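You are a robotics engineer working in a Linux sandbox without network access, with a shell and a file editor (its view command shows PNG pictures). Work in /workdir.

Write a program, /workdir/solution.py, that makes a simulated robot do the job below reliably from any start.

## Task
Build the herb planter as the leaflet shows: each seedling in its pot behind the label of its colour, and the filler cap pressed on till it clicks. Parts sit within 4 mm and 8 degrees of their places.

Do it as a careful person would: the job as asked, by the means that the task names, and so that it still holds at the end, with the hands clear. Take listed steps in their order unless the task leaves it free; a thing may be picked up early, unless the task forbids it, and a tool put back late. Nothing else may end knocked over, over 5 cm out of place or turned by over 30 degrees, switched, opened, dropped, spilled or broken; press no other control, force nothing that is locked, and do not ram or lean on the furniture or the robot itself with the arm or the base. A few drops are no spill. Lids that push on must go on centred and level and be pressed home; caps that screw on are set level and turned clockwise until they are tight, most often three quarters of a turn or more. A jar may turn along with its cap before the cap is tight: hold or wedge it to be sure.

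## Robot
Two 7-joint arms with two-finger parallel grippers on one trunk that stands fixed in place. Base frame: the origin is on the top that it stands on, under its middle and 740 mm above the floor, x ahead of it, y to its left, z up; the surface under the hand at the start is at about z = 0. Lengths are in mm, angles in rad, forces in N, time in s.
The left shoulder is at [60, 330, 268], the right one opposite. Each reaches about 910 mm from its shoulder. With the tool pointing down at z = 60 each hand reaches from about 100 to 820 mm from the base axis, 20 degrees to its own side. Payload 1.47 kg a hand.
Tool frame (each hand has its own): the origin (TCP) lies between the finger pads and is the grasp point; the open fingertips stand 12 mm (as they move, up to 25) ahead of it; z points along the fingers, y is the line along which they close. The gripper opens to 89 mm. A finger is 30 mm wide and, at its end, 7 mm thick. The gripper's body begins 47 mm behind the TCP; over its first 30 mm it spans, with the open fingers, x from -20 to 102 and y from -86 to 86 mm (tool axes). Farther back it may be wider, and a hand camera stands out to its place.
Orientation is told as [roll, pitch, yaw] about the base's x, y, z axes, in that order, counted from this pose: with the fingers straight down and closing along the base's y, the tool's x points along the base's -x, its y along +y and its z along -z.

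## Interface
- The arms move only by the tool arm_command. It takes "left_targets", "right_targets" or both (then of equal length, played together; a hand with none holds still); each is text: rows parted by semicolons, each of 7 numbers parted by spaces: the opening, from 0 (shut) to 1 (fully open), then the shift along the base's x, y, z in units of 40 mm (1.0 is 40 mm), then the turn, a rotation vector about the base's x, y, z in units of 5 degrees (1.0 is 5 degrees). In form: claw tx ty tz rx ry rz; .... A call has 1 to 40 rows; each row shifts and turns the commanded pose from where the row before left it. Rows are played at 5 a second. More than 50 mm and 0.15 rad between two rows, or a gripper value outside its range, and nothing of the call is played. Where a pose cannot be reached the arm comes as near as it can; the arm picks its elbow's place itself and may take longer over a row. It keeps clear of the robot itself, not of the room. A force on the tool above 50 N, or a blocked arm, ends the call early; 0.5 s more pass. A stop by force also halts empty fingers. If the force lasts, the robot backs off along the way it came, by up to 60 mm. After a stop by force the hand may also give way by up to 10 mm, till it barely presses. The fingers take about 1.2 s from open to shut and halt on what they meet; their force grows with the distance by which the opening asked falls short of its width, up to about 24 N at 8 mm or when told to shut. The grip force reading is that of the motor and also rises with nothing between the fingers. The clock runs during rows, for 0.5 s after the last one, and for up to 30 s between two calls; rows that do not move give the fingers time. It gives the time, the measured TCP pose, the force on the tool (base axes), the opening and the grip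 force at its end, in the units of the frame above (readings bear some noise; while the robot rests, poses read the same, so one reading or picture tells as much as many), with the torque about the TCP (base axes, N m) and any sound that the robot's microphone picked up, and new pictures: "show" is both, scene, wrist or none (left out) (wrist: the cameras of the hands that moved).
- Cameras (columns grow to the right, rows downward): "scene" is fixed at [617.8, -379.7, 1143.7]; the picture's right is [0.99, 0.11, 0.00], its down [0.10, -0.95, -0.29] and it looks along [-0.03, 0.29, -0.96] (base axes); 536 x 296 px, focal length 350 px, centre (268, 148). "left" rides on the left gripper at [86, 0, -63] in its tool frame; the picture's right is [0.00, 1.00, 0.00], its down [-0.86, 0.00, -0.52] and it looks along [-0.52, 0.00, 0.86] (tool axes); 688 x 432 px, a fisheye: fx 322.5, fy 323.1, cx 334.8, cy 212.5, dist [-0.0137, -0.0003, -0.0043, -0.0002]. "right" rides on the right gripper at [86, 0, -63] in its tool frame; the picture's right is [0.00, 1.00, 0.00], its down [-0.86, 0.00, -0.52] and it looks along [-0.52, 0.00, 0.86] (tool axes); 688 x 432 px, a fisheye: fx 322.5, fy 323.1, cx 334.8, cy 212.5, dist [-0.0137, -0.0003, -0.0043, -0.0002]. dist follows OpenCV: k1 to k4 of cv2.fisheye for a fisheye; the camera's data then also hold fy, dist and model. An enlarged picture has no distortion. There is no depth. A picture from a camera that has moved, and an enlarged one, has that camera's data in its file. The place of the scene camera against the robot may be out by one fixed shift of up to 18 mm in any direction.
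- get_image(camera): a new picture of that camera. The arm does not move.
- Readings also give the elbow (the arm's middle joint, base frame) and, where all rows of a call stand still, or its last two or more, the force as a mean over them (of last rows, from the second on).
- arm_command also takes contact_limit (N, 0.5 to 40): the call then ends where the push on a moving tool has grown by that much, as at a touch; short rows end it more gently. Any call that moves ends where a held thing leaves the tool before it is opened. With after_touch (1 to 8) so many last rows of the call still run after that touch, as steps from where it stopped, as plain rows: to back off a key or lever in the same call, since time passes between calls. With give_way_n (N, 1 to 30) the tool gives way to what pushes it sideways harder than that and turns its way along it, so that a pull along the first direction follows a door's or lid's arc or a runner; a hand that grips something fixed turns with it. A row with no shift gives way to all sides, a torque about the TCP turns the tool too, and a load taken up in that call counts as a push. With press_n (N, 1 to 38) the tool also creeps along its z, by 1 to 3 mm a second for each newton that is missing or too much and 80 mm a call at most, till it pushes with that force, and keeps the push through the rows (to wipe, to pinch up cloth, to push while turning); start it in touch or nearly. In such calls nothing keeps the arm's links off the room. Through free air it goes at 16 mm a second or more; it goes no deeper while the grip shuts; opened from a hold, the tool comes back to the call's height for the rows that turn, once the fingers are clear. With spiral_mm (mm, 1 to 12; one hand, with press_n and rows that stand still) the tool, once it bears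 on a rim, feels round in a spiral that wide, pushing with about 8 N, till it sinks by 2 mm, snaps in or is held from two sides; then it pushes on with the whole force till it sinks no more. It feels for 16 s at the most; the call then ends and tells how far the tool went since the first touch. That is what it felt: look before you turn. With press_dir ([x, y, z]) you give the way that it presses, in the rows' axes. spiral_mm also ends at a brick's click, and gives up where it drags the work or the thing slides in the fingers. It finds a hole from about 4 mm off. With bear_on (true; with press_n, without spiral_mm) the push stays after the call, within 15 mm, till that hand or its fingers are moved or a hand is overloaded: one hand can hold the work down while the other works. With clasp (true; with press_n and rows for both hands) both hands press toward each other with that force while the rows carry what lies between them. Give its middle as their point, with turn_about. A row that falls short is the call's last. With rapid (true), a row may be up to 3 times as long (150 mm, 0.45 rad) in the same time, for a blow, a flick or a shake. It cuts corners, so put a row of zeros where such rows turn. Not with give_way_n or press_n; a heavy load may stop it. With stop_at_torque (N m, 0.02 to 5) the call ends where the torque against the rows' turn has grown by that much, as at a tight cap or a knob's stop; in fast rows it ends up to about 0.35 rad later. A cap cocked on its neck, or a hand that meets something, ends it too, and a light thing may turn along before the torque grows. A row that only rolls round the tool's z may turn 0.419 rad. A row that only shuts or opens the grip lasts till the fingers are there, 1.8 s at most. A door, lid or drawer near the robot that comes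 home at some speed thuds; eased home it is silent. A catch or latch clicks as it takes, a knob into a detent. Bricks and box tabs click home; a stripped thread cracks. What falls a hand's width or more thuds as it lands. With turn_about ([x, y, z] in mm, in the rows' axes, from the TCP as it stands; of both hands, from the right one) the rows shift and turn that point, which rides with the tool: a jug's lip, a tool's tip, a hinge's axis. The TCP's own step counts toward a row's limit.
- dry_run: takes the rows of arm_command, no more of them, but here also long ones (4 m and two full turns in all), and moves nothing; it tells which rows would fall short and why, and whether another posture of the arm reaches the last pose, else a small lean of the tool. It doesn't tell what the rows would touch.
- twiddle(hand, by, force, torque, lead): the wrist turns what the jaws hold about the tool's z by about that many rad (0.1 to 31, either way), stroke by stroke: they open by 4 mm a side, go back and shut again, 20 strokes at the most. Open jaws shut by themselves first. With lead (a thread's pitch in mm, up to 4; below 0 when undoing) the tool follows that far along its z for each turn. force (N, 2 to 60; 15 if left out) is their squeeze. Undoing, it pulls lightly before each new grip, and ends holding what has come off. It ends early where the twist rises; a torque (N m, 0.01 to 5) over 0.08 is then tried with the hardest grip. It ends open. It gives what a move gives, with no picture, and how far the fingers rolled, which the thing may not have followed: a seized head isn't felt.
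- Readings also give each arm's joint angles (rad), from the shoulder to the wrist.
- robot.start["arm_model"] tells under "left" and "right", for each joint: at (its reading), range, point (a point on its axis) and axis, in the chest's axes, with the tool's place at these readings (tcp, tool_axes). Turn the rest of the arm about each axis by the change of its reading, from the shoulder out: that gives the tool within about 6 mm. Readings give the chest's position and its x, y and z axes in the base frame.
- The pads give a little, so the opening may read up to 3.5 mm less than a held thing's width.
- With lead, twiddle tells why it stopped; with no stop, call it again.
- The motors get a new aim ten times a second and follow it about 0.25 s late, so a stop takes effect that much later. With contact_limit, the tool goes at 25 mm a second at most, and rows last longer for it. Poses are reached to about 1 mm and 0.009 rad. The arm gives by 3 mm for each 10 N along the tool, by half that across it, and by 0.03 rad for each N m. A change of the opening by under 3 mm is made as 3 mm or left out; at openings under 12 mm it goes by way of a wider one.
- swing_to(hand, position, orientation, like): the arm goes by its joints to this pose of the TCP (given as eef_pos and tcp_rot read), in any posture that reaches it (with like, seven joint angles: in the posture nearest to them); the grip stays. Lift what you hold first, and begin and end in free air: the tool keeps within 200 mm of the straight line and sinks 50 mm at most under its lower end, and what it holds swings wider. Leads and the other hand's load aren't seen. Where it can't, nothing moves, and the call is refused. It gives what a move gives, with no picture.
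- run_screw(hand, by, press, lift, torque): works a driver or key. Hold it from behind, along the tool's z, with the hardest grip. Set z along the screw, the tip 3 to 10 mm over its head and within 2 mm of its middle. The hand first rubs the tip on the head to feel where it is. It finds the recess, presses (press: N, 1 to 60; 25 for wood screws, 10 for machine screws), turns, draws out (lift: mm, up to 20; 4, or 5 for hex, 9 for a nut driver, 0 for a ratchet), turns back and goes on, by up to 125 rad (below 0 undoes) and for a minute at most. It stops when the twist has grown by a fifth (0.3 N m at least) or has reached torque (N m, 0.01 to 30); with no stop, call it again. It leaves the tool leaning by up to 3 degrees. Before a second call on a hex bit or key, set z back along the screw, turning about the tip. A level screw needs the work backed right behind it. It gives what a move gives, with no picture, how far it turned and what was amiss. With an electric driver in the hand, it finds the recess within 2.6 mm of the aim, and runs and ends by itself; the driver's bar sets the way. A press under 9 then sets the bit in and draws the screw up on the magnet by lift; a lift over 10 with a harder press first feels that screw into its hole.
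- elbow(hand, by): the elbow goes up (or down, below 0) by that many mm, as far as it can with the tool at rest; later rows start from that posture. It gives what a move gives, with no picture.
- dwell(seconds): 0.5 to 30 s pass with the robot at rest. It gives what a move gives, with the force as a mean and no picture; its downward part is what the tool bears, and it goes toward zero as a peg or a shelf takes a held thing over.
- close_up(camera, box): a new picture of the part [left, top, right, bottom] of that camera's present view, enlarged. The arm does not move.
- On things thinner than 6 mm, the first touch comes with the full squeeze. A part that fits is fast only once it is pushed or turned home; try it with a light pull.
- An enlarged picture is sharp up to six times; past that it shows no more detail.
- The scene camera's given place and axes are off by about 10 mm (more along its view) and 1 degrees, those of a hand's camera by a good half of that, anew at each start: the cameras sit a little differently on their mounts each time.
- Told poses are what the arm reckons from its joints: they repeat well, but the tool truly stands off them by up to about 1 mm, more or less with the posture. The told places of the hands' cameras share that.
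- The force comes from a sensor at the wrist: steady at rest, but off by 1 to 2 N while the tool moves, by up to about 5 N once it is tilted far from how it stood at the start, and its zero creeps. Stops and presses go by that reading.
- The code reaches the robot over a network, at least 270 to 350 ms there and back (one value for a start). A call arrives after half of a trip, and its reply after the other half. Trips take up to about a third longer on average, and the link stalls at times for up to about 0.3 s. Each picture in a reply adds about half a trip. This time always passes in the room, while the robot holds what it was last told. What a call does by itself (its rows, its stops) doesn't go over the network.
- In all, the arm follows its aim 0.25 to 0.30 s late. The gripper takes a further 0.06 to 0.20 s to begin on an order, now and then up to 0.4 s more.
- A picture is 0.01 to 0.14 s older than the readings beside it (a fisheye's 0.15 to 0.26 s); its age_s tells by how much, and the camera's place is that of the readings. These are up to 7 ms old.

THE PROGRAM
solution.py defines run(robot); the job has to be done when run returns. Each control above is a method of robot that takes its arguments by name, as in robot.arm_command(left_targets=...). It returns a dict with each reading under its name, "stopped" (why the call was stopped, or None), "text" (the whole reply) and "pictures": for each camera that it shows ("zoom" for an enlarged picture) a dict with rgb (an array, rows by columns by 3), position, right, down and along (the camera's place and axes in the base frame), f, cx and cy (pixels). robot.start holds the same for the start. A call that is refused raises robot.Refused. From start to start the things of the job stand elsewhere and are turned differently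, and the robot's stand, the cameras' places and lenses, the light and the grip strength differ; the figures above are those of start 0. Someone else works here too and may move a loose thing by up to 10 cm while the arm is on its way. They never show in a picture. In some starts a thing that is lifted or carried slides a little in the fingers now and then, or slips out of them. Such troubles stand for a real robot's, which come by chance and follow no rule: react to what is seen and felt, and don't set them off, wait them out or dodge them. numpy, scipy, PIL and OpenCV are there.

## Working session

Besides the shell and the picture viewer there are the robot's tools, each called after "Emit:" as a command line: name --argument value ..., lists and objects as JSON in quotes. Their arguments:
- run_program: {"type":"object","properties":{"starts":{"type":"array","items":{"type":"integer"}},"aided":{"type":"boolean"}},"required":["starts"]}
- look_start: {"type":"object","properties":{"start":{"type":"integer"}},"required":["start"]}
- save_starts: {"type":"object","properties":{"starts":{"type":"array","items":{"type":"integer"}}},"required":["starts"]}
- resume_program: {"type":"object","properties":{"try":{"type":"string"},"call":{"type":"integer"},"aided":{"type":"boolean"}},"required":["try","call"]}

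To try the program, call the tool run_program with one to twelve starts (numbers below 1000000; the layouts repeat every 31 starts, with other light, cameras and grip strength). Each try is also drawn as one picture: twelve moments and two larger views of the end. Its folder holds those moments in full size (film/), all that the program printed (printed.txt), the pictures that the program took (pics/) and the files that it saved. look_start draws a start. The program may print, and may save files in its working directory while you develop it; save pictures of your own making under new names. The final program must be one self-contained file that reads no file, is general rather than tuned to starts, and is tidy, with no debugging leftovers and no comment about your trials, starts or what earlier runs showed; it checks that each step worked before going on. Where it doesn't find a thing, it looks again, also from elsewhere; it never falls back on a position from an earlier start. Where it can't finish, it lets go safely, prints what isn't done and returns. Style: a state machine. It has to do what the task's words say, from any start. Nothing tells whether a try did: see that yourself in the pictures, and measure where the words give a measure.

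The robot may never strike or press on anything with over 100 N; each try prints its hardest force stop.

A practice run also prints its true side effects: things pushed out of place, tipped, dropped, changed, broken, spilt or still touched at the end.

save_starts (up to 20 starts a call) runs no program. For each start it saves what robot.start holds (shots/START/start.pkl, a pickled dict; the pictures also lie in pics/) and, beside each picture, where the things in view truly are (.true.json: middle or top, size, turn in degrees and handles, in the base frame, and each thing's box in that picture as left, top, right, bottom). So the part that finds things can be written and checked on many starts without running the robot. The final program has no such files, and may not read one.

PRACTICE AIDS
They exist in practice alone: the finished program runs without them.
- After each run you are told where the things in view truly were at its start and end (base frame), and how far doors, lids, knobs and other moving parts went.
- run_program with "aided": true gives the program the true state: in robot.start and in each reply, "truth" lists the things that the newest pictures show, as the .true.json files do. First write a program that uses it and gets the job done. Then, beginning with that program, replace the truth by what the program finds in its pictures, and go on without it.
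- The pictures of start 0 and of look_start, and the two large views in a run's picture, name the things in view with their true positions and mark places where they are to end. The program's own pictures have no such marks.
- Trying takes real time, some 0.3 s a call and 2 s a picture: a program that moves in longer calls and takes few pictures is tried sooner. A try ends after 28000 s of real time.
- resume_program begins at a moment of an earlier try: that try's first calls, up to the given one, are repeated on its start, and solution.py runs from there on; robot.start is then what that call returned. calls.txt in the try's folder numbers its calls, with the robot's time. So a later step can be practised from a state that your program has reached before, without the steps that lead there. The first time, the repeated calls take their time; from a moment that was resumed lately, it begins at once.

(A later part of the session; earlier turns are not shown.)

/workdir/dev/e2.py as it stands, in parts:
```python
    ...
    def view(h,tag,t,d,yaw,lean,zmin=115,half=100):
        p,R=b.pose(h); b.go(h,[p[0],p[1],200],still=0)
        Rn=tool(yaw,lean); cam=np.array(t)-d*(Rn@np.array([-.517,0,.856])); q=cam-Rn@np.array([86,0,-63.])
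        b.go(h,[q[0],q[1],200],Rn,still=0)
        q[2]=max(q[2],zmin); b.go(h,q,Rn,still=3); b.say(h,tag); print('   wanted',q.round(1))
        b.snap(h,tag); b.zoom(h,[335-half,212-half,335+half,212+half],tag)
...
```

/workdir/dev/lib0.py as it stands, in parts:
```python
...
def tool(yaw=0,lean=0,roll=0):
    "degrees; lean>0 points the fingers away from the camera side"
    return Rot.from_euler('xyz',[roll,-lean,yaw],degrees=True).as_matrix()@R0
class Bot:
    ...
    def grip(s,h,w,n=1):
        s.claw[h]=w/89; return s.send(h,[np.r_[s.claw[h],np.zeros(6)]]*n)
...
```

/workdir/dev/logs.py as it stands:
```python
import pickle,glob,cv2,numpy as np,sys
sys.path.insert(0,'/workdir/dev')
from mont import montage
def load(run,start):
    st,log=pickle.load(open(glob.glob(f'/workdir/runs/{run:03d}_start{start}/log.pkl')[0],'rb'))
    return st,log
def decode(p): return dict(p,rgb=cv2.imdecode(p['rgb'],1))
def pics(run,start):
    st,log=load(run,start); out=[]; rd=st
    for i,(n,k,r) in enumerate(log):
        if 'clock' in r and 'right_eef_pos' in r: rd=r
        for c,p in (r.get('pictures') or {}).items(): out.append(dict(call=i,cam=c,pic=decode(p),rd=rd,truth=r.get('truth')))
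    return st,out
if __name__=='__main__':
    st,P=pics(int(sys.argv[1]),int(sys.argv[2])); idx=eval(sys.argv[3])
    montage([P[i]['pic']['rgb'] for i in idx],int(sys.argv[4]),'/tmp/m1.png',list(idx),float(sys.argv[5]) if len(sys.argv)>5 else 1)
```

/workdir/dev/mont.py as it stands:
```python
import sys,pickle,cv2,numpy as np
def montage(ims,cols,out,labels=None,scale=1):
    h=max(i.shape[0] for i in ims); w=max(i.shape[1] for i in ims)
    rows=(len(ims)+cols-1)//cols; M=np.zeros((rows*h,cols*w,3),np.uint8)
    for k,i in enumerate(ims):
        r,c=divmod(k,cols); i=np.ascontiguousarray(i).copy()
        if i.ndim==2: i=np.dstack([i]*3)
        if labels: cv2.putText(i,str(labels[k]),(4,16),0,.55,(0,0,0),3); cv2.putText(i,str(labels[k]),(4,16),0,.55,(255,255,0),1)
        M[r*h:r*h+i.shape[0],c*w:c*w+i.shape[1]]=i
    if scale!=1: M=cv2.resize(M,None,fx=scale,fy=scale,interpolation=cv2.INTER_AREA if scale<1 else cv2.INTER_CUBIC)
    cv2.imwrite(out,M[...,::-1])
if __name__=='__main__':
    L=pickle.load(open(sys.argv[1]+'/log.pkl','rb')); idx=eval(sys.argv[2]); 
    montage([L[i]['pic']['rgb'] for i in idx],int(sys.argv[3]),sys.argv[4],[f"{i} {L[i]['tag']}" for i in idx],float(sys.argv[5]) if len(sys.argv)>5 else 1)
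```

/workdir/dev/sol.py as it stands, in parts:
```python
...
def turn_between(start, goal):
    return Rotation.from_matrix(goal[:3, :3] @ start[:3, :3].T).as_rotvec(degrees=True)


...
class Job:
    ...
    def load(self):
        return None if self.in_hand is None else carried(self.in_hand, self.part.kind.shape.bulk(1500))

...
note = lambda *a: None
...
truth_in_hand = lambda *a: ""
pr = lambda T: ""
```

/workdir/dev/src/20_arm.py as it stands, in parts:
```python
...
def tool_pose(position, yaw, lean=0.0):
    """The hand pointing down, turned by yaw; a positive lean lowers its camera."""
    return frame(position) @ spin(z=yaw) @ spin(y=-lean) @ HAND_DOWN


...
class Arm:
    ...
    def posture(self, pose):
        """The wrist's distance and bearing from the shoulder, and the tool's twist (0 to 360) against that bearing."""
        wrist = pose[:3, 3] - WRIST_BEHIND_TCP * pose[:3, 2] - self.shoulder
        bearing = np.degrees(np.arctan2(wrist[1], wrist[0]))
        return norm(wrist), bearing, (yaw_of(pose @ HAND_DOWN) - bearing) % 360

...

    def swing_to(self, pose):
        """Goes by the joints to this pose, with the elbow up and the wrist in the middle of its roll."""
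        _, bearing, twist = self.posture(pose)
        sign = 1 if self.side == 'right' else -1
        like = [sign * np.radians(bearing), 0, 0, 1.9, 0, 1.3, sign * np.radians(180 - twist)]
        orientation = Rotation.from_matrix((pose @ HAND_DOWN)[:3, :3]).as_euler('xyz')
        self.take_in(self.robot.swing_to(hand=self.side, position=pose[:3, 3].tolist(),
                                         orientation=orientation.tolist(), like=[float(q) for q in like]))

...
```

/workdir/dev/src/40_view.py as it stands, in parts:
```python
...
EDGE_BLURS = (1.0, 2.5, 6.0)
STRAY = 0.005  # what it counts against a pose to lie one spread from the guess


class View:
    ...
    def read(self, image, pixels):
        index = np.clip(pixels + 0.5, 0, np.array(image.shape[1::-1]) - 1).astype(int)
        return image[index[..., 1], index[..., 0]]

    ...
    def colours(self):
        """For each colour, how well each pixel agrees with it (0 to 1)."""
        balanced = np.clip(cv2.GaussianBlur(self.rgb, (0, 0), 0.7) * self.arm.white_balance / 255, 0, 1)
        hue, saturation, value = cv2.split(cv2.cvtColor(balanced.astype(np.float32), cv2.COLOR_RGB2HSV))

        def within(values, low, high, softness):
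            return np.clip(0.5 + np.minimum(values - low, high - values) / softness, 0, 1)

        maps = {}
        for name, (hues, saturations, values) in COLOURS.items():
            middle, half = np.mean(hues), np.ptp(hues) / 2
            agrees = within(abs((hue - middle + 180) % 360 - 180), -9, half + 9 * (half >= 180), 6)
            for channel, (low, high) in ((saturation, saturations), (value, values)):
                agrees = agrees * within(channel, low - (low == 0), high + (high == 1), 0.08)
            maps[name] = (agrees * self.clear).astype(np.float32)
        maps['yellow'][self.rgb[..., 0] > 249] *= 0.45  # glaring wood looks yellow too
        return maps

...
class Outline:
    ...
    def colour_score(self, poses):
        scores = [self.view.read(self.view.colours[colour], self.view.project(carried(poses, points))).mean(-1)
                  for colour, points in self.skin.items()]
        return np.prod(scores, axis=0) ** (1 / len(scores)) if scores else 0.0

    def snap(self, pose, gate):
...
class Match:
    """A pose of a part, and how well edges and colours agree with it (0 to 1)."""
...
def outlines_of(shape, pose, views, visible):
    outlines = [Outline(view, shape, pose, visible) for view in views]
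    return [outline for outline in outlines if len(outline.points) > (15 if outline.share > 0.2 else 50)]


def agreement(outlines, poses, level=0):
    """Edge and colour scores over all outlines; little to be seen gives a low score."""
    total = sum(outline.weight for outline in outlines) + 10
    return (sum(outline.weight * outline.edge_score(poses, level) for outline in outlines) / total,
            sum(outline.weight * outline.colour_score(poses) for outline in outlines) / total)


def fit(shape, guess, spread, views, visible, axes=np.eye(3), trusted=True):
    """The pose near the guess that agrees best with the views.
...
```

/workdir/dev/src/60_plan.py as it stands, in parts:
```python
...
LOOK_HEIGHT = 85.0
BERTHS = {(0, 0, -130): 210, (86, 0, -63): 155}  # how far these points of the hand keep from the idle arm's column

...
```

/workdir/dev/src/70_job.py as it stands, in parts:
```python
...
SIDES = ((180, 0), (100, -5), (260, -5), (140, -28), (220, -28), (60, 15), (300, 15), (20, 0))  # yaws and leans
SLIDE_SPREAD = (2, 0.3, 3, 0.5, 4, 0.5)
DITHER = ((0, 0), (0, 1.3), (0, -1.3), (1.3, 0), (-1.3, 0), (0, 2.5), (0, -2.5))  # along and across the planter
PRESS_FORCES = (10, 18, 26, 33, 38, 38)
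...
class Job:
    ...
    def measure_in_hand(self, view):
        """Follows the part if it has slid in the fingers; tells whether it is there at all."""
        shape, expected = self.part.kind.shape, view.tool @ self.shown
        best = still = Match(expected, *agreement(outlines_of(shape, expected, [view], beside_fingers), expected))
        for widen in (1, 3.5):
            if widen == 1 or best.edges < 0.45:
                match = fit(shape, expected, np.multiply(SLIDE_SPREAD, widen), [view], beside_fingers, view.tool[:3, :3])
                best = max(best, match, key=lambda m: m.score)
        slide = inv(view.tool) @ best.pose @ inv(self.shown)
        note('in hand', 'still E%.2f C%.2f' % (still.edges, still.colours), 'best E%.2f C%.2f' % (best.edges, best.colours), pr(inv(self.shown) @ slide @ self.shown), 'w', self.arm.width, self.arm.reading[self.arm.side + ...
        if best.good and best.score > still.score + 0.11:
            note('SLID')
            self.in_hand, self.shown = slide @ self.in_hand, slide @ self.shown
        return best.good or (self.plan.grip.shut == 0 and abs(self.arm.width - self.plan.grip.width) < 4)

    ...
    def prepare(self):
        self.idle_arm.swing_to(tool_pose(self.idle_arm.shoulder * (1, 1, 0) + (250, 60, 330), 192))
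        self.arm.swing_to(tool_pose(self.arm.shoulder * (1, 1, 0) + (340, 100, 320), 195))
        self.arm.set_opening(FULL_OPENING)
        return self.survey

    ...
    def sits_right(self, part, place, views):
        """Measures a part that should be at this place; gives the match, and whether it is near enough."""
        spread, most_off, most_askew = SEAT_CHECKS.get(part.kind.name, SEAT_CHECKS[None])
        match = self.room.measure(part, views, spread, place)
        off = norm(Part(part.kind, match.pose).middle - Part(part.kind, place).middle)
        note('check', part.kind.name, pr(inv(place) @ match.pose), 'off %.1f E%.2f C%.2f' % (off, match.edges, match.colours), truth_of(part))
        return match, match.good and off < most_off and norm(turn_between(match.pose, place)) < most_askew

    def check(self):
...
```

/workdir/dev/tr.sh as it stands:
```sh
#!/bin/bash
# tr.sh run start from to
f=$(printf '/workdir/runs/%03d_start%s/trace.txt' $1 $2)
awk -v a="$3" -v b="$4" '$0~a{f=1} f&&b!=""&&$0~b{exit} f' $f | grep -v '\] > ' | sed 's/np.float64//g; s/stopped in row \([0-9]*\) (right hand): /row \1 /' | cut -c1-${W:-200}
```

```bash
cd /workdir/dev && grep -h '] check ' /workdir/runs/013_start*/trace.txt | sed 's/.*check //; s/(.*) r(\(.*\)) off/r \1 off/' | sort | cut -c1-130; python logs.py 13 7 "[109,110]" 2 1
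```

```text
cap r -0.3 0.3 -0.0 off 3.3 E0.35 C0.00 truth [529.0, -698.0, -730.0] yaw -61.0 tilt 180
cap r 0.0 0.4 0.0 off 0.6 E0.29 C0.00 truth [529.0, -698.0, -730.0] yaw -61.0 tilt 180
cap r 0.1 0.8 0.0 off 0.9 E0.27 C0.00 truth [529.0, -698.0, -730.0] yaw -61.0 tilt 180
cap r 0.1 0.9 -0.0 off 0.6 E0.73 C0.91 truth [537.0, -299.0, 63.0] yaw -45.0 tilt 0
cloche r -0.0 -0.0 0.0 off 2.5 E0.68 C0.87 truth [409.0, -262.0, 88.0] yaw 0.0 tilt 0
cloche r -0.2 -0.1 0.0 off 1.7 E0.72 C0.85 truth [479.0, -263.0, 88.0] yaw 0.0 tilt 0
cloche r -0.3 -0.3 0.0 off 1.8 E0.67 C0.82 truth [479.0, -263.0, 88.0] yaw 0.0 tilt 0
cloche r -0.3 0.2 0.0 off 1.8 E0.70 C0.92 truth [409.0, -262.0, 88.0] yaw 0.0 tilt 0
cloche r -0.3 0.6 -0.0 off 1.0 E0.73 C0.86 truth [411.0, -258.0, 88.0] yaw -2.0 tilt 0
cloche r -0.5 -0.5 0.0 off 1.1 E0.67 C0.70 truth [343.0, -271.0, 88.0] yaw -2.0 tilt 0
cloche r -0.6 0.0 0.0 off 1.2 E0.70 C0.90 truth [339.0, -262.0, 88.0] yaw 41.0 tilt 0
cloche r -0.7 -0.0 0.0 off 1.8 E0.68 C0.74 truth [413.0, -273.0, 88.0] yaw 0.0 tilt 0
cloche r -0.8 0.0 0.0 off 1.0 E0.67 C0.83 truth [340.0, -258.0, 88.0] yaw 0.0 tilt 0
cloche r 0.3 0.2 0.0 off 1.1 E0.68 C0.84 truth [481.0, -258.0, 88.0] yaw -80.0 tilt 0
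cloche r 0.4 0.6 0.0 off 1.8 E0.59 C0.95 truth [339.0, -263.0, 88.0] yaw 41.0 tilt 0
deck r -0.2 -1.6 0.2 off 4.6 E0.73 C0.94 truth [438.0, -286.0, 56.0] yaw 1.0 tilt 2
deck r 0.0 -1.9 0.4 off 3.2 E0.74 C0.94 truth [438.0, -286.0, 56.0] yaw 1.0 tilt 2
deck r 0.0 0.1 -0.0 off 1.4 E0.77 C0.94 truth [433.0, -277.0, 52.0] yaw 0.0 tilt 0
deck r 0.1 -1.5 0.2 off 3.5 E0.77 C0.91 truth [438.0, -286.0, 56.0] yaw 1.0 tilt 2
deck r 0.1 0.1 -0.1 off 1.3 E0.75 C0.75 truth [436.0, -273.0, 52.0] yaw 0.0 tilt 0
deck r 0.3 0.1 -0.0 off 1.4 E0.78 C0.91 truth [437.0, -286.0, 52.0] yaw 0.0 tilt 0
gauge r -0.2 -0.1 0.0 off 0.6 E0.62 C0.67 truth [536.0, -252.0, 58.0] yaw 0.0 tilt 0
gauge r -0.3 -0.6 0.0 off 0.2 E0.71 C0.84 truth [536.0, -251.0, 58.0] yaw 0.0 tilt 0
gauge r -0.4 -0.3 0.0 off 1.3 E0.55 C0.50 truth [540.0, -247.0, 58.0] yaw 0.0 tilt 0
green label r 0.1 -0.9 -0.5 off 0.7 E0.58 C0.56 truth [340.0, -310.0, 69.0] yaw 0.0 tilt 1
green label r 2.3 0.2 -0.2 off 1.2 E0.58 C0.63 truth [338.0, -315.0, 69.0] yaw 0.0 tilt 4
green label r 2.6 0.2 -0.1 off 1.1 E0.53 C0.62 truth [338.0, -316.0, 69.0] yaw 0.0 tilt 4
green seedling r -0.2 0.1 0.0 off 0.8 E0.64 C0.88 truth [339.0, -262.0, 60.0] yaw 0.0 tilt 0
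green seedling r -0.3 -0.5 0.0 off 0.8 E0.62 C0.86 truth [341.0, -257.0, 60.0] yaw -1.0 tilt 0
green seedling r 0.3 0.1 0.0 off 0.7 E0.64 C0.89 truth [342.0, -272.0, 60.0] yaw 1.0 tilt 0
pot r -0.1 0.1 -0.0 off 1.3 E0.80 C0.97 truth [482.0, -272.0, 42.0] yaw 1.0 tilt 0
pot r -0.1 0.2 -0.0 off 0.6 E0.80 C0.92 truth [408.0, -262.0, 42.0] yaw 0.0 tilt 0
pot r -0.1 0.4 -0.0 off 0.9 E0.79 C0.94 truth [411.0, -258.0, 42.0] yaw -1.0 tilt 0
pot r -0.1 0.4 -0.0 off 1.0 E0.79 C0.94 truth [482.0, -258.0, 42.0] yaw -1.0 tilt 0
pot r -0.2 0.1 -0.0 off 0.8 E0.81 C0.96 truth [412.0, -272.0, 42.0] yaw 0.0 tilt 0
pot r -0.3 0.0 -0.0 off 0.7 E0.77 C0.95 truth [343.0, -272.0, 42.0] yaw 1.0 tilt 0
pot r -0.3 0.2 -0.0 off 0.8 E0.80 C0.95 truth [479.0, -262.0, 42.0] yaw 0.0 tilt 0
pot r -0.4 0.3 0.0 off 1.4 E0.76 C0.93 truth [341.0, -257.0, 42.0] yaw -1.0 tilt 0
pot r -0.4 0.4 -0.0 off 0.9 E0.78 C0.93 truth [338.0, -262.0, 42.0] yaw 0.0 tilt 0
purple label r -0.1 0.2 0.1 off 0.8 E0.51 C0.73 truth [408.0, -314.0, 69.0] yaw 0.0 tilt 0
purple label r -0.5 -0.2 0.8 off 2.5 E0.40 C0.89 truth [410.0, -303.0, 63.0] yaw 0.0 tilt 56
purple label r -3.9 0.6 0.1 off 1.7 E0.68 C0.82 truth [408.0, -314.0, 69.0] yaw 0.0 tilt 1
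purple seedling r -0.5 -0.1 0.0 off 1.0 E0.61 C0.84 truth [411.0, -258.0, 60.0] yaw 1.0 tilt 0
purple seedling r -0.7 -0.2 -0.0 off 1.2 E0.67 C0.87 truth [408.0, -263.0, 60.0] yaw 1.0 tilt 0
purple seedling r -0.7 0.4 -0.0 off 0.9 E0.67 C0.85 truth [412.0, -273.0, 60.0] yaw -1.0 tilt 0
trough r -0.0 0.2 0.0 off 1.0 E0.86 C0.96 truth [432.0, -277.0, 25.0] yaw 0.0 tilt 0
trough r -0.1 -0.0 0.4 off 1.0 E0.82 C0.92 truth [436.0, -285.0, 25.0] yaw 0.0 tilt 0
trough r 0.0 -0.3 -0.4 off 1.4 E0.83 C0.96 truth [435.0, -273.0, 25.0] yaw 0.0 tilt 0
yellow label r -2.7 -0.2 0.2 off 2.0 E0.55 C0.78 truth [478.0, -313.0, 69.0] yaw 0.0 tilt 4
yellow label r 1.0 -0.7 -0.6 off 0.6 E0.52 C0.81 truth [480.0, -310.0, 69.0] yaw -1.0 tilt 0
yellow label r 3.2 -0.1 -0.6 off 1.2 E0.60 C0.70 truth [477.0, -313.0, 69.0] yaw 0.0 tilt 4
yellow seedling r -0.0 -0.4 0.0 off 0.8 E0.63 C0.73 truth [478.0, -263.0, 60.0] yaw -1.0 tilt 0
yellow seedling r -0.9 -0.0 -0.0 off 0.7 E0.74 C0.76 truth [482.0, -273.0, 60.0] yaw 71.0 tilt 0
yellow seedling r 0.6 0.3 0.0 off 1.1 E0.66 C0.71 truth [481.0, -259.0, 60.0] yaw 0.0 tilt 0
```

View /tmp/m1.png

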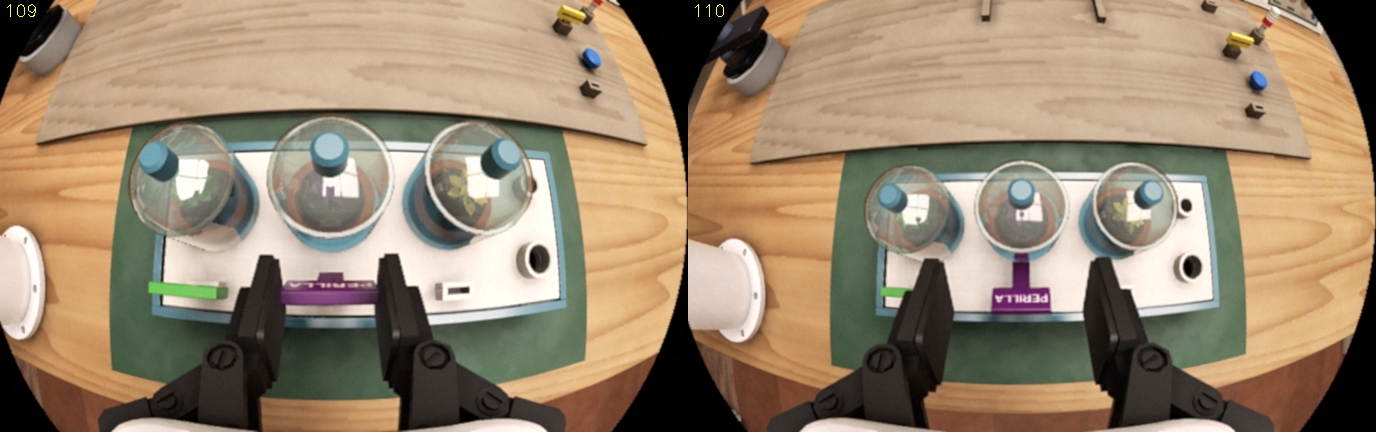

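```bash
cd /workdir/dev && python - <<'E'
import re
def sub(f,a,b,n=1):
    s=open('src/'+f).read(); assert s.count(a)>=1,(f,a); open('src/'+f,'w').write(s.replace(a,b) if n==0 else s.replace(a,b,n))
sub('20_arm.py','''    def swing_to(self, pose):
        """Goes by the joints to this pose, with the elbow up and the wrist in the middle of its roll."""
        _, bearing, twist = self.posture(pose)
        sign = 1 if self.side == 'right' else -1
        like = [sign * np.radians(bearing), 0, 0, 1.9, 0, 1.3, sign * np.radians(180 - twist)]
''','''    def swing_to(self, pose, swivel=0.0):
        """Goes by the joints to this pose, elbow up and wrist in the middle of its roll; swivel turns the shoulder."""
        _, bearing, twist = self.posture(pose)
        sign = 1 if self.side == 'right' else -1
        like = np.radians([sign * bearing + swivel, 0, -swivel, 100, 0, 80, sign * (180 - twist)])
''')
sub('20_arm.py',"like=[float(q) for q in like]))","like=like.tolist()))")
sub('70_job.py','''        self.idle_arm.swing_to(tool_pose(self.idle_arm.shoulder * (1, 1, 0) + (250, 60, 330), 192))
''','''        """Parks the left arm with its shoulder turned aside, which leaves most room beside its column."""
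        self.idle_arm.swing_to(tool_pose(self.idle_arm.shoulder * (1, 1, 0) + (370, 80, 400), 192), swivel=85)
''')
sub('60_plan.py',"BERTHS = {(0, 0, -130): 210, (86, 0, -63): 155}","BERTHS = {(0, 0, -130): 165, (86, 0, -63): 120}")
sub('40_view.py',"""        return np.prod(scores, axis=0) ** (1 / len(scores)) if scores else 0.0
""","""        return np.prod(scores, axis=0) ** (1 / len(scores)) if scores else CANNOT_TELL
""")
sub('40_view.py',"""STRAY = 0.005  # what it counts against a pose to lie one spread from the guess
""","""STRAY = 0.005       # what it counts against a pose to lie one spread from the guess
CANNOT_TELL = 0.45  # the agreement of a colour that is hidden or too dark
""")
sub('40_view.py',"""        maps['yellow'][self.rgb[..., 0] > 249] *= 0.45  # glaring wood looks yellow too
""","""        maps['yellow'][self.rgb[..., 0] > 249] *= CANNOT_TELL  # glaring wood looks yellow too
        maps['teal'] = np.maximum(maps['teal'], CANNOT_TELL * self.clear * (value < 0.14), dtype=np.float32)
""")
sub('70_job.py',"SLIDE_SPREAD = (2, 0.3, 3, 0.5, 4, 0.5)\n","SLIDES = ((2, 0.3, 4, 0.2, 0.2, 0.2), (2, 0.3, 3, 0.3, 4, 0.3), (7, 1, 10, 1, 14, 1))  # spreads, in the tool's axes\n")
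s=open('src/70_job.py').read()
a=s.index("        best = still = Match(expected"); b=s.index("        return best.good or (self.plan.grip.shut")
s=s[:a]+'''        best = still = Match(expected, *agreement(outlines_of(shape, expected, [view], beside_fingers), expected))
        for spread in SLIDES:
            if best.edges < 0.44:
                match = fit(shape, expected, spread, [view], beside_fingers, view.tool[:3, :3])
                best = match if match.good and match.edges > max(0.42, best.edges + 0.15) else best
        slide = inv(view.tool) @ best.pose @ inv(self.shown)
        note('in hand', 'still E%.2f C%.2f' % (still.edges, still.colours), 'best E%.2f C%.2f' % (best.edges, best.colours), pr(inv(self.shown) @ slide @ self.shown), 'w', self.arm.width, self.arm.reading[self.arm.side + '_grip_force'], truth_in_hand(self, view), 'SLID' * (best is not still))
        self.in_hand, self.shown = slide @ self.in_hand, slide @ self.shown
'''+s[b:]
open('src/70_job.py','w').write(s)
sub('70_job.py',"        return match, match.good and off < most_off and norm(turn_between(match.pose, place)) < most_askew\n",
"        plain = match.good and match.edges > 0.45\n        return match, plain and off < most_off and norm(turn_between(match.pose, place)) < most_askew\n")
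E
./mk.sh dev; python logs.py 13 0 "[1,2]" 2 1
```

```text
(no output)
```

Emit:
run_program --starts '[14,1,3,4,5,6]' --aided true

```text
start 14: the program ran to its end; ended at 887 s after 463 calls; force stops 0; side effects: none; picture: runs/015_start14/film.png
truly, at the start (base frame, mm): glazed trough middle [430.0, -96.0, 35.0], turned 0.0 degrees; planter deck middle [430.0, 41.0, 32.0], turned 0.0 degrees; clay herb pot middle [225.0, 71.0, 30.0], turned 0.0 degrees; sweet basil seedling middle [620.0, -24.0, 44.0], turned 0.0 degrees; sweet basil label middle [692.0, -119.0, 31.0], turned 0.0 degrees; herb cloche middle [86.0, 224.0, 28.0], turned 114.0 degrees; clay herb pot middle [225.0, -24.0, 30.0], turned 0.0 degrees; red perilla seedling middle [620.0, -119.0, 44.0], turned 0.0 degrees; red perilla label middle [692.0, 71.0, 31.0], turned 0.0 degrees; herb cloche middle [115.0, -24.0, 50.0], turned 0.0 degrees; clay herb pot middle [225.0, -119.0, 30.0], turned 0.0 degrees; golden marjoram seedling middle [621.0, 85.0, 44.0], turned 71.0 degrees; golden marjoram label middle [692.0, -24.0, 31.0], turned 0.0 degrees; herb cloche middle [115.0, -119.0, 50.0], turned 0.0 degrees; water gauge middle [765.0, 26.0, 48.0], turned 0.0 degrees; filler cap middle [749.0, -75.0, 20.0], turned -171.0 degrees
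truly, at the end (base frame, mm): glazed trough middle [436.0, -287.0, 25.0], turned 0.0 degrees; planter deck middle [437.0, -287.0, 52.0], turned 0.0 degrees; clay herb pot middle [343.0, -274.0, 42.0], turned 0.0 degrees; sweet basil seedling middle [343.0, -275.0, 60.0], turned 2.0 degrees; sweet basil label middle [342.0, -324.0, 69.0], turned 1.0 degrees; herb cloche middle [483.0, -273.0, 88.0], turned -176.0 degrees; clay herb pot middle [412.0, -274.0, 42.0], turned 0.0 degrees; red perilla seedling middle [412.0, -275.0, 60.0], turned 2.0 degrees; red perilla label middle [413.0, -324.0, 69.0], turned 0.0 degrees; herb cloche middle [343.0, -275.0, 88.0], turned 0.0 degrees; clay herb pot middle [483.0, -273.0, 42.0], turned 14.0 degrees; golden marjoram seedling middle [482.0, -274.0, 60.0], turned 72.0 degrees; golden marjoram label middle [483.0, -325.0, 69.0], turned 1.0 degrees; herb cloche middle [414.0, -274.0, 88.0], turned 0.0 degrees; water gauge middle [765.0, 26.0, 48.0], turned 0.0 degrees; filler cap middle [749.0, -75.0, 20.0], turned -171.0 degrees
Cannot go on: the gauge cannot be taken where it lies
Not done: gauge, cap, the cap's click
calls 463 clock 886.7 cpu 113

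start 1: the program ran to its end; ended at 547 s after 294 calls; force stops 0; side effects: none; picture: runs/015_start1/film.png
truly, at the start (base frame, mm): glazed trough middle [383.0, -182.0, 34.0], turned -110.0 degrees; planter deck middle [430.0, 41.0, 32.0], turned 0.0 degrees; clay herb pot middle [226.0, 85.0, 30.0], turned -40.0 degrees; sweet basil seedling middle [620.0, -24.0, 44.0], turned 0.0 degrees; sweet basil label middle [692.0, -119.0, 31.0], turned 0.0 degrees; herb cloche middle [101.0, 153.0, 45.0], turned -169.0 degrees; clay herb pot middle [225.0, -24.0, 30.0], turned 0.0 degrees; red perilla seedling middle [620.0, -119.0, 44.0], turned 0.0 degrees; red perilla label middle [692.0, 71.0, 31.0], turned 0.0 degrees; herb cloche middle [115.0, -24.0, 50.0], turned 0.0 degrees; clay herb pot middle [225.0, -119.0, 30.0], turned 0.0 degrees; golden marjoram seedling middle [620.0, 71.0, 44.0], turned 0.0 degrees; golden marjoram label middle [692.0, -24.0, 31.0], turned 0.0 degrees; herb cloche middle [115.0, -119.0, 50.0], turned 0.0 degrees; water gauge middle [765.0, 26.0, 48.0], turned 0.0 degrees; filler cap middle [765.0, -74.0, 20.0], turned 0.0 degrees
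truly, at the end (base frame, mm): glazed trough middle [432.0, -281.0, 25.0], turned 179.0 degrees; planter deck middle [432.0, -281.0, 52.0], turned -1.0 degrees; clay herb pot middle [339.0, -265.0, 42.0], turned -41.0 degrees; sweet basil seedling middle [339.0, -266.0, 60.0], turned -1.0 degrees; sweet basil label middle [692.0, -119.0, 31.0], turned 0.0 degrees; herb cloche middle [373.0, -193.0, 47.0], turned -170.0 degrees; clay herb pot middle [408.0, -266.0, 42.0], turned -1.0 degrees; red perilla seedling middle [409.0, -266.0, 60.0], turned 3.0 degrees; red perilla label middle [692.0, 71.0, 31.0], turned 0.0 degrees; herb cloche middle [339.0, -266.0, 88.0], turned -1.0 degrees; clay herb pot middle [478.0, -268.0, 42.0], turned -1.0 degrees; golden marjoram seedling middle [478.0, -268.0, 60.0], turned 0.0 degrees; golden marjoram label middle [692.0, -24.0, 31.0], turned 0.0 degrees; herb cloche middle [408.0, -267.0, 88.0], turned -1.0 degrees; water gauge middle [765.0, 26.0, 48.0], turned 0.0 degrees; filler cap middle [765.0, -74.0, 20.0], turned 0.0 degrees
Cannot go on: the cloche cannot be taken where it lies
Not done: cloche, green label, purple label, yellow label, gauge, cap, the cap's click
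calls 294 clock 547.0 cpu 77

start 3: the program ran to its end; ended at 761 s after 396 calls; force stops 0; side effects: none; picture: runs/015_start3/film.png
truly, at the start (base frame, mm): glazed trough middle [430.0, -96.0, 35.0], turned 0.0 degrees; planter deck middle [430.0, 41.0, 32.0], turned 0.0 degrees; clay herb pot middle [225.0, 71.0, 30.0], turned 0.0 degrees; sweet basil seedling middle [603.0, -14.0, 44.0], turned -27.0 degrees; sweet basil label middle [692.0, -119.0, 31.0], turned 0.0 degrees; herb cloche middle [138.0, 101.0, 50.0], turned 4.0 degrees; clay herb pot middle [225.0, -24.0, 30.0], turned 0.0 degrees; red perilla seedling middle [620.0, -119.0, 44.0], turned 0.0 degrees; red perilla label middle [692.0, 71.0, 31.0], turned 0.0 degrees; herb cloche middle [115.0, -24.0, 50.0], turned 0.0 degrees; clay herb pot middle [225.0, -119.0, 30.0], turned 0.0 degrees; golden marjoram seedling middle [620.0, 71.0, 44.0], turned 0.0 degrees; golden marjoram label middle [692.0, -24.0, 31.0], turned 0.0 degrees; herb cloche middle [115.0, -119.0, 50.0], turned 0.0 degrees; water gauge middle [765.0, 26.0, 48.0], turned 0.0 degrees; filler cap middle [779.0, -73.0, 20.0], turned -54.0 degrees
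truly, at the end (base frame, mm): glazed trough middle [424.0, -284.0, 25.0], turned 0.0 degrees; planter deck middle [424.0, -285.0, 52.0], turned 0.0 degrees; clay herb pot middle [330.0, -270.0, 42.0], turned 0.0 degrees; sweet basil seedling middle [332.0, -270.0, 60.0], turned -27.0 degrees; sweet basil label middle [330.0, -323.0, 69.0], turned 0.0 degrees; herb cloche middle [331.0, -271.0, 88.0], turned 4.0 degrees; clay herb pot middle [399.0, -271.0, 42.0], turned 0.0 degrees; red perilla seedling middle [401.0, -271.0, 60.0], turned -2.0 degrees; red perilla label middle [400.0, -322.0, 69.0], turned 0.0 degrees; herb cloche middle [400.0, -271.0, 88.0], turned 3.0 degrees; clay herb pot middle [470.0, -270.0, 42.0], turned 0.0 degrees; golden marjoram seedling middle [471.0, -271.0, 60.0], turned 0.0 degrees; golden marjoram label middle [470.0, -321.0, 69.0], turned 0.0 degrees; herb cloche middle [470.0, -271.0, 88.0], turned -1.0 degrees; water gauge middle [529.0, -258.0, 58.0], turned 0.0 degrees; filler cap middle [528.0, -307.0, 62.0], turned -25.0 degrees
The herb planter is built.
calls 396 clock 760.8 cpu 83

start 4: the program ran to its end; ended at 674 s after 372 calls; force stops 0; side effects: none; picture: runs/015_start4/film.png
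truly, at the start (base frame, mm): glazed trough middle [416.0, -184.0, 34.0], turned -83.0 degrees; planter deck middle [430.0, 41.0, 32.0], turned 0.0 degrees; clay herb pot middle [225.0, 71.0, 30.0], turned 0.0 degrees; sweet basil seedling middle [620.0, -24.0, 44.0], turned 0.0 degrees; sweet basil label middle [692.0, -119.0, 31.0], turned 0.0 degrees; herb cloche middle [115.0, 71.0, 50.0], turned 0.0 degrees; clay herb pot middle [225.0, -24.0, 30.0], turned 0.0 degrees; red perilla seedling middle [620.0, -119.0, 44.0], turned 0.0 degrees; red perilla label middle [692.0, 71.0, 31.0], turned 0.0 degrees; herb cloche middle [75.0, 152.0, 45.0], turned 83.0 degrees; clay herb pot middle [225.0, -119.0, 30.0], turned 0.0 degrees; golden marjoram seedling middle [635.0, 86.0, 44.0], turned -165.0 degrees; golden marjoram label middle [692.0, -24.0, 31.0], turned 0.0 degrees; herb cloche middle [115.0, -119.0, 50.0], turned 0.0 degrees; water gauge middle [765.0, 26.0, 48.0], turned 0.0 degrees; filler cap middle [765.0, -74.0, 20.0], turned 0.0 degrees
truly, at the end (base frame, mm): glazed trough middle [426.0, -273.0, 25.0], turned -180.0 degrees; planter deck middle [427.0, -273.0, 52.0], turned 0.0 degrees; clay herb pot middle [332.0, -259.0, 42.0], turned 0.0 degrees; sweet basil seedling middle [332.0, -258.0, 60.0], turned 0.0 degrees; sweet basil label middle [332.0, -310.0, 69.0], turned 0.0 degrees; herb cloche middle [333.0, -258.0, 88.0], turned 0.0 degrees; clay herb pot middle [402.0, -259.0, 42.0], turned 0.0 degrees; red perilla seedling middle [402.0, -260.0, 60.0], turned 4.0 degrees; red perilla label middle [403.0, -311.0, 69.0], turned 0.0 degrees; herb cloche middle [472.0, -259.0, 88.0], turned 83.0 degrees; clay herb pot middle [472.0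, -259.0, 42.0], turned 0.0 degrees; golden marjoram seedling middle [472.0, -259.0, 60.0], turned -168.0 degrees; golden marjoram label middle [692.0, -24.0, 31.0], turned 0.0 degrees; herb cloche middle [402.0, -260.0, 88.0], turned 7.0 degrees; water gauge middle [765.0, 26.0, 48.0], turned 0.0 degrees; filler cap middle [765.0, -74.0, 20.0], turned 0.0 degrees
Cannot go on: the yellow label cannot be taken where it lies
Not done: yellow label, gauge, cap, the cap's click
calls 372 clock 674.4 cpu 90

start 5: the program ran to its end; ended at 1096 s after 600 calls; force stops 0; side effects: none; picture: runs/015_start5/film.png
truly, at the start (base frame, mm): glazed trough middle [378.0, -171.0, 34.0], turned 84.0 degrees; planter deck middle [430.0, 41.0, 32.0], turned 0.0 degrees; clay herb pot middle [225.0, 71.0, 30.0], turned 0.0 degrees; sweet basil seedling middle [620.0, -24.0, 44.0], turned 0.0 degrees; sweet basil label middle [692.0, -119.0, 31.0], turned 0.0 degrees; herb cloche middle [59.0, 154.0, 44.0], turned 46.0 degrees; clay herb pot middle [225.0, -24.0, 30.0], turned 0.0 degrees; red perilla seedling middle [620.0, -119.0, 44.0], turned 0.0 degrees; red perilla label middle [692.0, 71.0, 31.0], turned 0.0 degrees; herb cloche middle [115.0, -24.0, 50.0], turned 0.0 degrees; clay herb pot middle [225.0, -119.0, 30.0], turned 0.0 degrees; golden marjoram seedling middle [607.0, 75.0, 44.0], turned -156.0 degrees; golden marjoram label middle [692.0, -24.0, 31.0], turned 0.0 degrees; herb cloche middle [171.0, -216.0, 40.0], turned 0.0 degrees; water gauge middle [765.0, 26.0, 48.0], turned 0.0 degrees; filler cap middle [765.0, -74.0, 20.0], turned 0.0 degrees
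truly, at the end (base frame, mm): glazed trough middle [431.0, -283.0, 25.0], turned 0.0 degrees; planter deck middle [432.0, -283.0, 52.0], turned 0.0 degrees; clay herb pot middle [338.0, -269.0, 42.0], turned 7.0 degrees; sweet basil seedling middle [338.0, -269.0, 60.0], turned 1.0 degrees; sweet basil label middle [337.0, -320.0, 69.0], turned 0.0 degrees; herb cloche middle [478.0, -269.0, 88.0], turned 62.0 degrees; clay herb pot middle [408.0, -270.0, 42.0], turned 1.0 degrees; red perilla seedling middle [407.0, -270.0, 60.0], turned -6.0 degrees; red perilla label middle [408.0, -320.0, 69.0], turned 0.0 degrees; herb cloche middle [339.0, -269.0, 88.0], turned 1.0 degrees; clay herb pot middle [478.0, -269.0, 42.0], turned 1.0 degrees; golden marjoram seedling middle [478.0, -270.0, 60.0], turned -159.0 degrees; golden marjoram label middle [477.0, -320.0, 69.0], turned 0.0 degrees; herb cloche middle [408.0, -270.0, 88.0], turned -1.0 degrees; water gauge middle [536.0, -256.0, 58.0], turned 1.0 degrees; filler cap middle [536.0, -304.0, 62.0], turned -45.0 degrees
The herb planter is built.
calls 600 clock 1095.9 cpu 118

start 6: the program ran to its end; ended at 946 s after 518 calls; force stops 0; side effects: none; picture: runs/015_start6/film.png
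truly, at the start (base frame, mm): glazed trough middle [430.0, -96.0, 35.0], turned 0.0 degrees; planter deck middle [430.0, 41.0, 32.0], turned 0.0 degrees; clay herb pot middle [225.0, 71.0, 30.0], turned 0.0 degrees; sweet basil seedling middle [620.0, -24.0, 44.0], turned 0.0 degrees; sweet basil label middle [692.0, -119.0, 31.0], turned 0.0 degrees; herb cloche middle [140.0, 65.0, 50.0], turned 153.0 degrees; clay herb pot middle [225.0, -24.0, 30.0], turned 0.0 degrees; red perilla seedling middle [620.0, -119.0, 44.0], turned 0.0 degrees; red perilla label middle [692.0, 71.0, 31.0], turned 0.0 degrees; herb cloche middle [155.0, 154.0, 45.0], turned -2.0 degrees; clay herb pot middle [225.0, -119.0, 30.0], turned 0.0 degrees; golden marjoram seedling middle [620.0, 71.0, 44.0], turned 0.0 degrees; golden marjoram label middle [692.0, -24.0, 31.0], turned 0.0 degrees; herb cloche middle [115.0, -119.0, 50.0], turned 0.0 degrees; water gauge middle [765.0, 26.0, 48.0], turned 0.0 degrees; filler cap middle [741.0, -83.0, 20.0], turned 83.0 degrees
truly, at the end (base frame, mm): glazed trough middle [427.0, -283.0, 25.0], turned 1.0 degrees; planter deck middle [428.0, -283.0, 52.0], turned 1.0 degrees; clay herb pot middle [473.0, -269.0, 42.0], turned 4.0 degrees; sweet basil seedling middle [334.0, -270.0, 60.0], turned 0.0 degrees; sweet basil label middle [692.0, -119.0, 31.0], turned 0.0 degrees; herb cloche middle [335.0, -272.0, 88.0], turned 154.0 degrees; clay herb pot middle [334.0, -271.0, 42.0], turned -1.0 degrees; red perilla seedling middle [404.0, -269.0, 60.0], turned -3.0 degrees; red perilla label middle [692.0, 71.0, 31.0], turned 0.0 degrees; herb cloche middle [176.0, 103.0, 38.0], turned -5.0 degrees; clay herb pot middle [403.0, -269.0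, 42.0], turned 1.0 degrees; golden marjoram seedling middle [473.0, -269.0, 60.0], turned 15.0 degrees; golden marjoram label middle [692.0, -24.0, 31.0], turned 0.0 degrees; herb cloche middle [404.0, -270.0, 88.0], turned 1.0 degrees; water gauge middle [765.0, 26.0, 48.0], turned 0.0 degrees; filler cap middle [741.0, -83.0, 20.0], turned 83.0 degrees
Cannot go on: the cloche will not go into its place
Not done: cloche, green label, purple label, yellow label, gauge, cap, the cap's click
calls 518 clock 946.2 cpu 112
```

```bash
cd /workdir/dev && echo S14; W=190 ./tr.sh 15 14 'check yellow label' | head -14;  echo S4; W=190 ./tr.sh 15 4 'check purple label' | head -20; python - <<'E'
from off import *
for run,s in ((15,14),(15,4),(15,1)):
    st,log=load(run,s); print(s)
    D=[(i,r) for i,(n,k,r) in enumerate(log) if n=='dry_run' and 'every' not in r.get('text','')]
    for i,r in D[-30:][:4]: print(i,r.get('text',r)[:300])
    for j in range(len(log)-3,0,-1):
        if 'right_joint angles' in log[j][2]: r=log[j][2]; print(j,r['right_eef_pos'],r['right_tcp_rot'],r['right_joint angles'],r['right_elbow'], r['left_eef_pos'], r['left_joint angles'], r['left_elbow']); break
E
```

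```text
S14
[448  849s p133] check yellow label (-0.1 3.0 0.3) r(2.4 -0.7 0.3) off 2.1 E0.58 C0.96 truth [483.0, -325.0, 69.0] yaw 1.0 tilt 2
[449  849s p133] plan gauge [765.  25.  49.] cost 2.0 w 15 take (757.4 23.0 94.3) r(0.1 30.0 -164.9) leave (532.2 -263.9 102.8) r(-0.2 30.1 -164.6) [0] 62
[451  856s p134] free (761.9 23.5 10.2) r(-0.4 2.6 -0.0) 0.47 flat (765.2 24.1 9.9) r(0.0 -0.0 -0.0) 0.53
[451  856s p134] look (765.2 24.1 9.9) r(0.0 -0.0 -0.0) E0.62 C0.34 truth [765.0, 26.0, 48.0] yaw 0.0 tilt 0
[451  856s p134] search gauge 1 []
[455  862s p135] search gauge 1 []
[459  868s p136] search gauge 1 []
[462  874s p137] search gauge 1 [(array([838., 113.,  23.]), 90, (0.47))]
[462  874s p137] Cannot go on: the gauge cannot be taken where it lies
[463  887s p137] Not done: gauge, cap, the cap's click
[463  887s p137] calls 463 clock 886.7 cpu 113
S4
[366  656s p118] check purple label (0.1 -2.7 0.1) r(-1.4 0.4 0.0) off 2.1 E0.66 C0.78 truth [403.0, -311.0, 69.0] yaw 0.0 tilt 0
[367  656s p118] plan yellow label [692. -23.  30.] cost 1.8 w 38 take (692.1 -29.7 64.6) r(0.1 -28.9 89.9) leave (472.1 -316.2 102.5) r(0.1 -30.0 90.2) [0] 13
[368  666s p118] travel [692.08 -29.7  149.57] top 170.85931536486777 off 3.048038106165277 None
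[369  666s p119] free (691.6 -22.3 9.1) r(-0.6 -0.5 -179.5) 0.61 flat (691.9 -23.3 9.8) r(-0.0 -0.0 -179.9) 0.58
[369  666s p119] look (691.9 -23.3 9.8) r(-0.0 -0.0 -179.9) E0.63 C0.47 truth [692.0, -24.0, 31.0] yaw 0.0 tilt 0
[371  669s p120] free (692.2 -21.5 9.8) r(-2.1 0.2 -180.0) 0.5 flat (692.1 -22.6 9.7) r(-0.0 0.0 -179.7) 0.51
[371  669s p120] look (692.1 -22.6 9.7) r(-0.0 0.0 -179.7) E0.61 C0.28 truth [692.0, -24.0, 31.0] yaw 0.0 tilt 0
[371  669s p120] search yellow label 1 [(array([291., 406.,  -0.]), 86, (0.38))]
[371  669s p120] Cannot go on: the yellow label cannot be taken where it lies
[372  674s p120] Not done: yellow label, gauge, cap, the cap's click
[372  674s p120] calls 372 clock 674.4 cpu 90
14
455 right hand would fall short: row 18 (row 18: the arm is stretched; short by 2.0 mm and 0.105 rad; another posture of the arm reaches the last pose)
460 [439.7, -322.0, 199.4] [-0.007, 0.084, 1.74] [-1.405, -1.03, 1.173, 2.349, 0.869, 1.379, 0.728] [67.9, -85.0, 436.9] [429.8, 410.4, 400.1] [0.995, -0.567, -0.834, 1.841, -0.414, 1.688, 0.403] [23.2, 458.0, 533.9]
4
369 [691.2, -32.7, 93.9] [0.002, -0.524, 1.564] [0.12, 0.846, 0.283, 1.323, 0.38, 0.867, 1.641] [309.0, -285.0, 425.0] [430.0, 410.0, 400.1] [1.007, -0.572, -0.84, 1.84, -0.417, 1.693, 0.412] [24.0, 460.1, 533.0]
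1
291 [399.6, -224.7, 198.7] [0.003, 0.084, 1.745] [0.023, -0.356, 0.304, 2.468, 0.026, 1.03, 1.691] [3.9, -315.9, 559.9] [429.6, 410.5, 400.0] [1.004, -0.571, -0.84, 1.838, -0.415, 1.695, 0.407] [24.0, 459.0, 534.1]
```

```bash
cd /workdir/dev && python slips.py 15 2>&1 | cut -c1-220
```

```text
   15 1 trough p 15 moved [-0.3 -0.5  2.4] tilt 1 still E0.75 C0.83 best E0.75 C0.83 (0.0 0.0 0.0) r(-0.0 0.0 0.0) w 11.3 24.7 TRUE-est [-4.3 -0.9  1.1]
   15 1 cloche p 91 moved [-84.6  59.1  87.5] tilt 0 still E-0.13 C0.44 best E-0.13 C0.44 (-0.0 -0.0 -0.0) r(0.0 0.0 0.0) w 0.0 20.0 TRUE-est [-84.5  59.2 
15 1 33 pictures in hand
   15 14 trough p 16 moved [0.4 0.5 2.6] tilt 1 still E0.80 C0.87 best E0.80 C0.87 (-0.0 -0.0 0.0) r(-0.0 0.0 0.0) w 11.3 27.6 TRUE-est [ 0.7 -0.1 -0.
   15 14 deck p 23 moved [-1.8  0.8  4.3] tilt 4 still E0.29 C0.66 best E0.51 C0.69 (-0.1 -1.3 -1.9) r(0.5 -0.4 0.4) w 27.6 28.0 TRUE-est [0.5 0.9 3.6]
   15 14 pot p 41 moved [ 1.4  1.8 -0.1] tilt 0 still E0.72 C0.85 best E0.72 C0.85 (0.0 0.0 -0.0) r(0.0 0.0 0.0) w 48.7 27.3 TRUE-est [1.9 0.  0.4] ti
   15 14 pot p 46 moved [ 4.7  1.7 24.5] tilt 0 still E0.02 C0.58 best E0.68 C0.85 (1.3 -1.5 -25.1) r(-0.4 0.2 -0.0) w 31.9 1.3 TRUE-est [ 5.7  0.2 25
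   15 14 pot p 47 moved [-41.  -46.6  47.5] tilt 0 still E-0.02 C0.07 best E-0.02 C0.07 (-0.0 -0.0 -0.0) r(-0.0 0.0 -0.0) w 0.0 22.7 TRUE-est [-39.9 -48.
   15 14 cloche p 107 moved [-1.5 -1.9 -0.6] tilt 1 still E0.36 C0.30 best E0.36 C0.30 (-0.0 -0.0 0.0) r(-0.0 0.0 -0.0) w 13.9 28.0 TRUE-est [-0.  -0.9 -0
   15 14 green label p 115 moved [-2.   0.5  1.1] tilt 0 still E0.52 C0.82 best E0.52 C0.82 (-0.0 -0.0 0.0) r(-0.0 0.0 0.0) w 37.9 27.0 TRUE-est [-0.5  1.5  0.
   15 14 purple label p 123 moved [-3.2  1.   3. ] tilt 0 still E0.04 C0.68 best E0.64 C0.43 (0.1 2.3 1.2) r(-0.0 -0.0 -0.0) w 37.9 28.3 TRUE-est [ 5.5  1.1 -3.
15 14 48 pictures in hand
   15 3 cloche p 78 moved [-0.2 -1.3  3.3] tilt 0 still E0.31 C0.67 best E0.66 C0.84 (-0.3 0.5 -3.5) r(0.1 0.0 0.0) w 13.9 23.9 TRUE-est [ 0.  -0.   3.5
   15 3 cloche p 79 moved [0.3 1.2 2. ] tilt 1 still E0.41 C0.76 best E0.61 C0.83 (-0.0 0.1 -2.1) r(0.1 0.1 0.0) w 13.6 24.5 TRUE-est [0.5 1.5 2.1] t
15 3 48 pictures in hand
   15 4 trough p 14 moved [-0.   0.8  2.4] tilt 4 still E0.21 C0.90 best E0.78 C0.90 (0.0 -0.9 -3.2) r(0.1 0.0 -0.1) w 11.2 21.7 TRUE-est [-4.7  0.2  4.
   15 4 yellow seedling p 71 moved [15.  -1.4 46.2] tilt 0 still E-0.02 C0.00 best E-0.02 C0.00 (0.0 0.0 0.0) r(-0.0 0.0 -0.0) w 29.6 0.0 TRUE-est [20.9 -1.3 39.
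15 4 43 pictures in hand
   15 5 purple seedling p 106 moved [-0.6 -2.  26.1] tilt 0 still E0.03 C0.14 best E0.72 C0.61 (4.9 3.7 -13.3) r(-0.8 2.4 0.1) w 29.2 0.1 TRUE-est [ 0.4 -1.5 25.9
   15 5 purple seedling p 107 moved [252.1 -94.   63.3] tilt 0 still E-0.04 C0.00 best E-0.04 C0.00 (0.0 0.0 0.0) r(0.0 0.0 -0.0) w 28.8 0.0 TRUE-est [245.3 -93.4  7
15 5 61 pictures in hand
   15 6 pot p 28 moved [ 0.   2.9 26.5] tilt 0 still E0.00 C0.57 best E0.73 C0.86 (1.8 -2.1 -26.4) r(-0.1 -0.1 0.0) w 47.4 1.0 TRUE-est [ 0.4  2.4 25
   15 6 pot p 29 moved [ 0.7 -0.5 39. ] tilt 0 still E-0.05 C0.53 best E0.72 C0.95 (-0.6 0.7 -40.0) r(0.3 0.1 -0.0) w 0.0 22.6 TRUE-est [ 1.1 -0.9 38
   15 6 pot p 31 moved [  33.1 -183.3   50.8] tilt 0 still E-0.01 C0.00 best E-0.01 C0.00 (0.0 -0.0 -0.0) r(-0.0 0.0 -0.0) w 0.0 22.6 TRUE-est [  33.9 -183
   15 6 pot p 39 moved [ -8.7 -47.2  83.2] tilt 0 still E0.04 C0.13 best E0.04 C0.13 (0.0 -0.0 0.0) r(-0.0 0.0 0.0) w 0.0 21.7 TRUE-est [ -8.8 -47.7  82
   15 6 pot p 48 moved [ 5.4 -1.1 24.7] tilt 6 still E0.06 C0.65 best E0.54 C0.88 (4.3 5.9 -25.2) r(4.3 -3.1 -0.1) w 37.1 1.0 TRUE-est [ 5.6 -1.4 24.
   15 6 pot p 49 moved [  38.5 -183.    46.7] tilt 0 still E-0.05 C0.00 best E-0.05 C0.00 (-0.0 0.0 -0.0) r(0.0 0.0 0.0) w 0.0 21.6 TRUE-est [  38.8 -183.7
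   15 6 purple seedling p 106 moved [ 37.6 -12.   59. ] tilt 0 still E0.00 C0.00 best E0.00 C0.00 (-0.0 0.0 -0.0) r(0.0 0.0 -0.0) w 28.8 0.0 TRUE-est [ 38.6 -12.2  5
   15 6 cloche p 133 moved [-36.4  27.9  50.9] tilt 92 still E0.00 C0.44 best E0.00 C0.44 (0.0 0.0 0.0) r(0.0 0.0 0.0) w 0.0 18.8 TRUE-est [-35.9  27.4  48.9
15 6 43 pictures in hand
```

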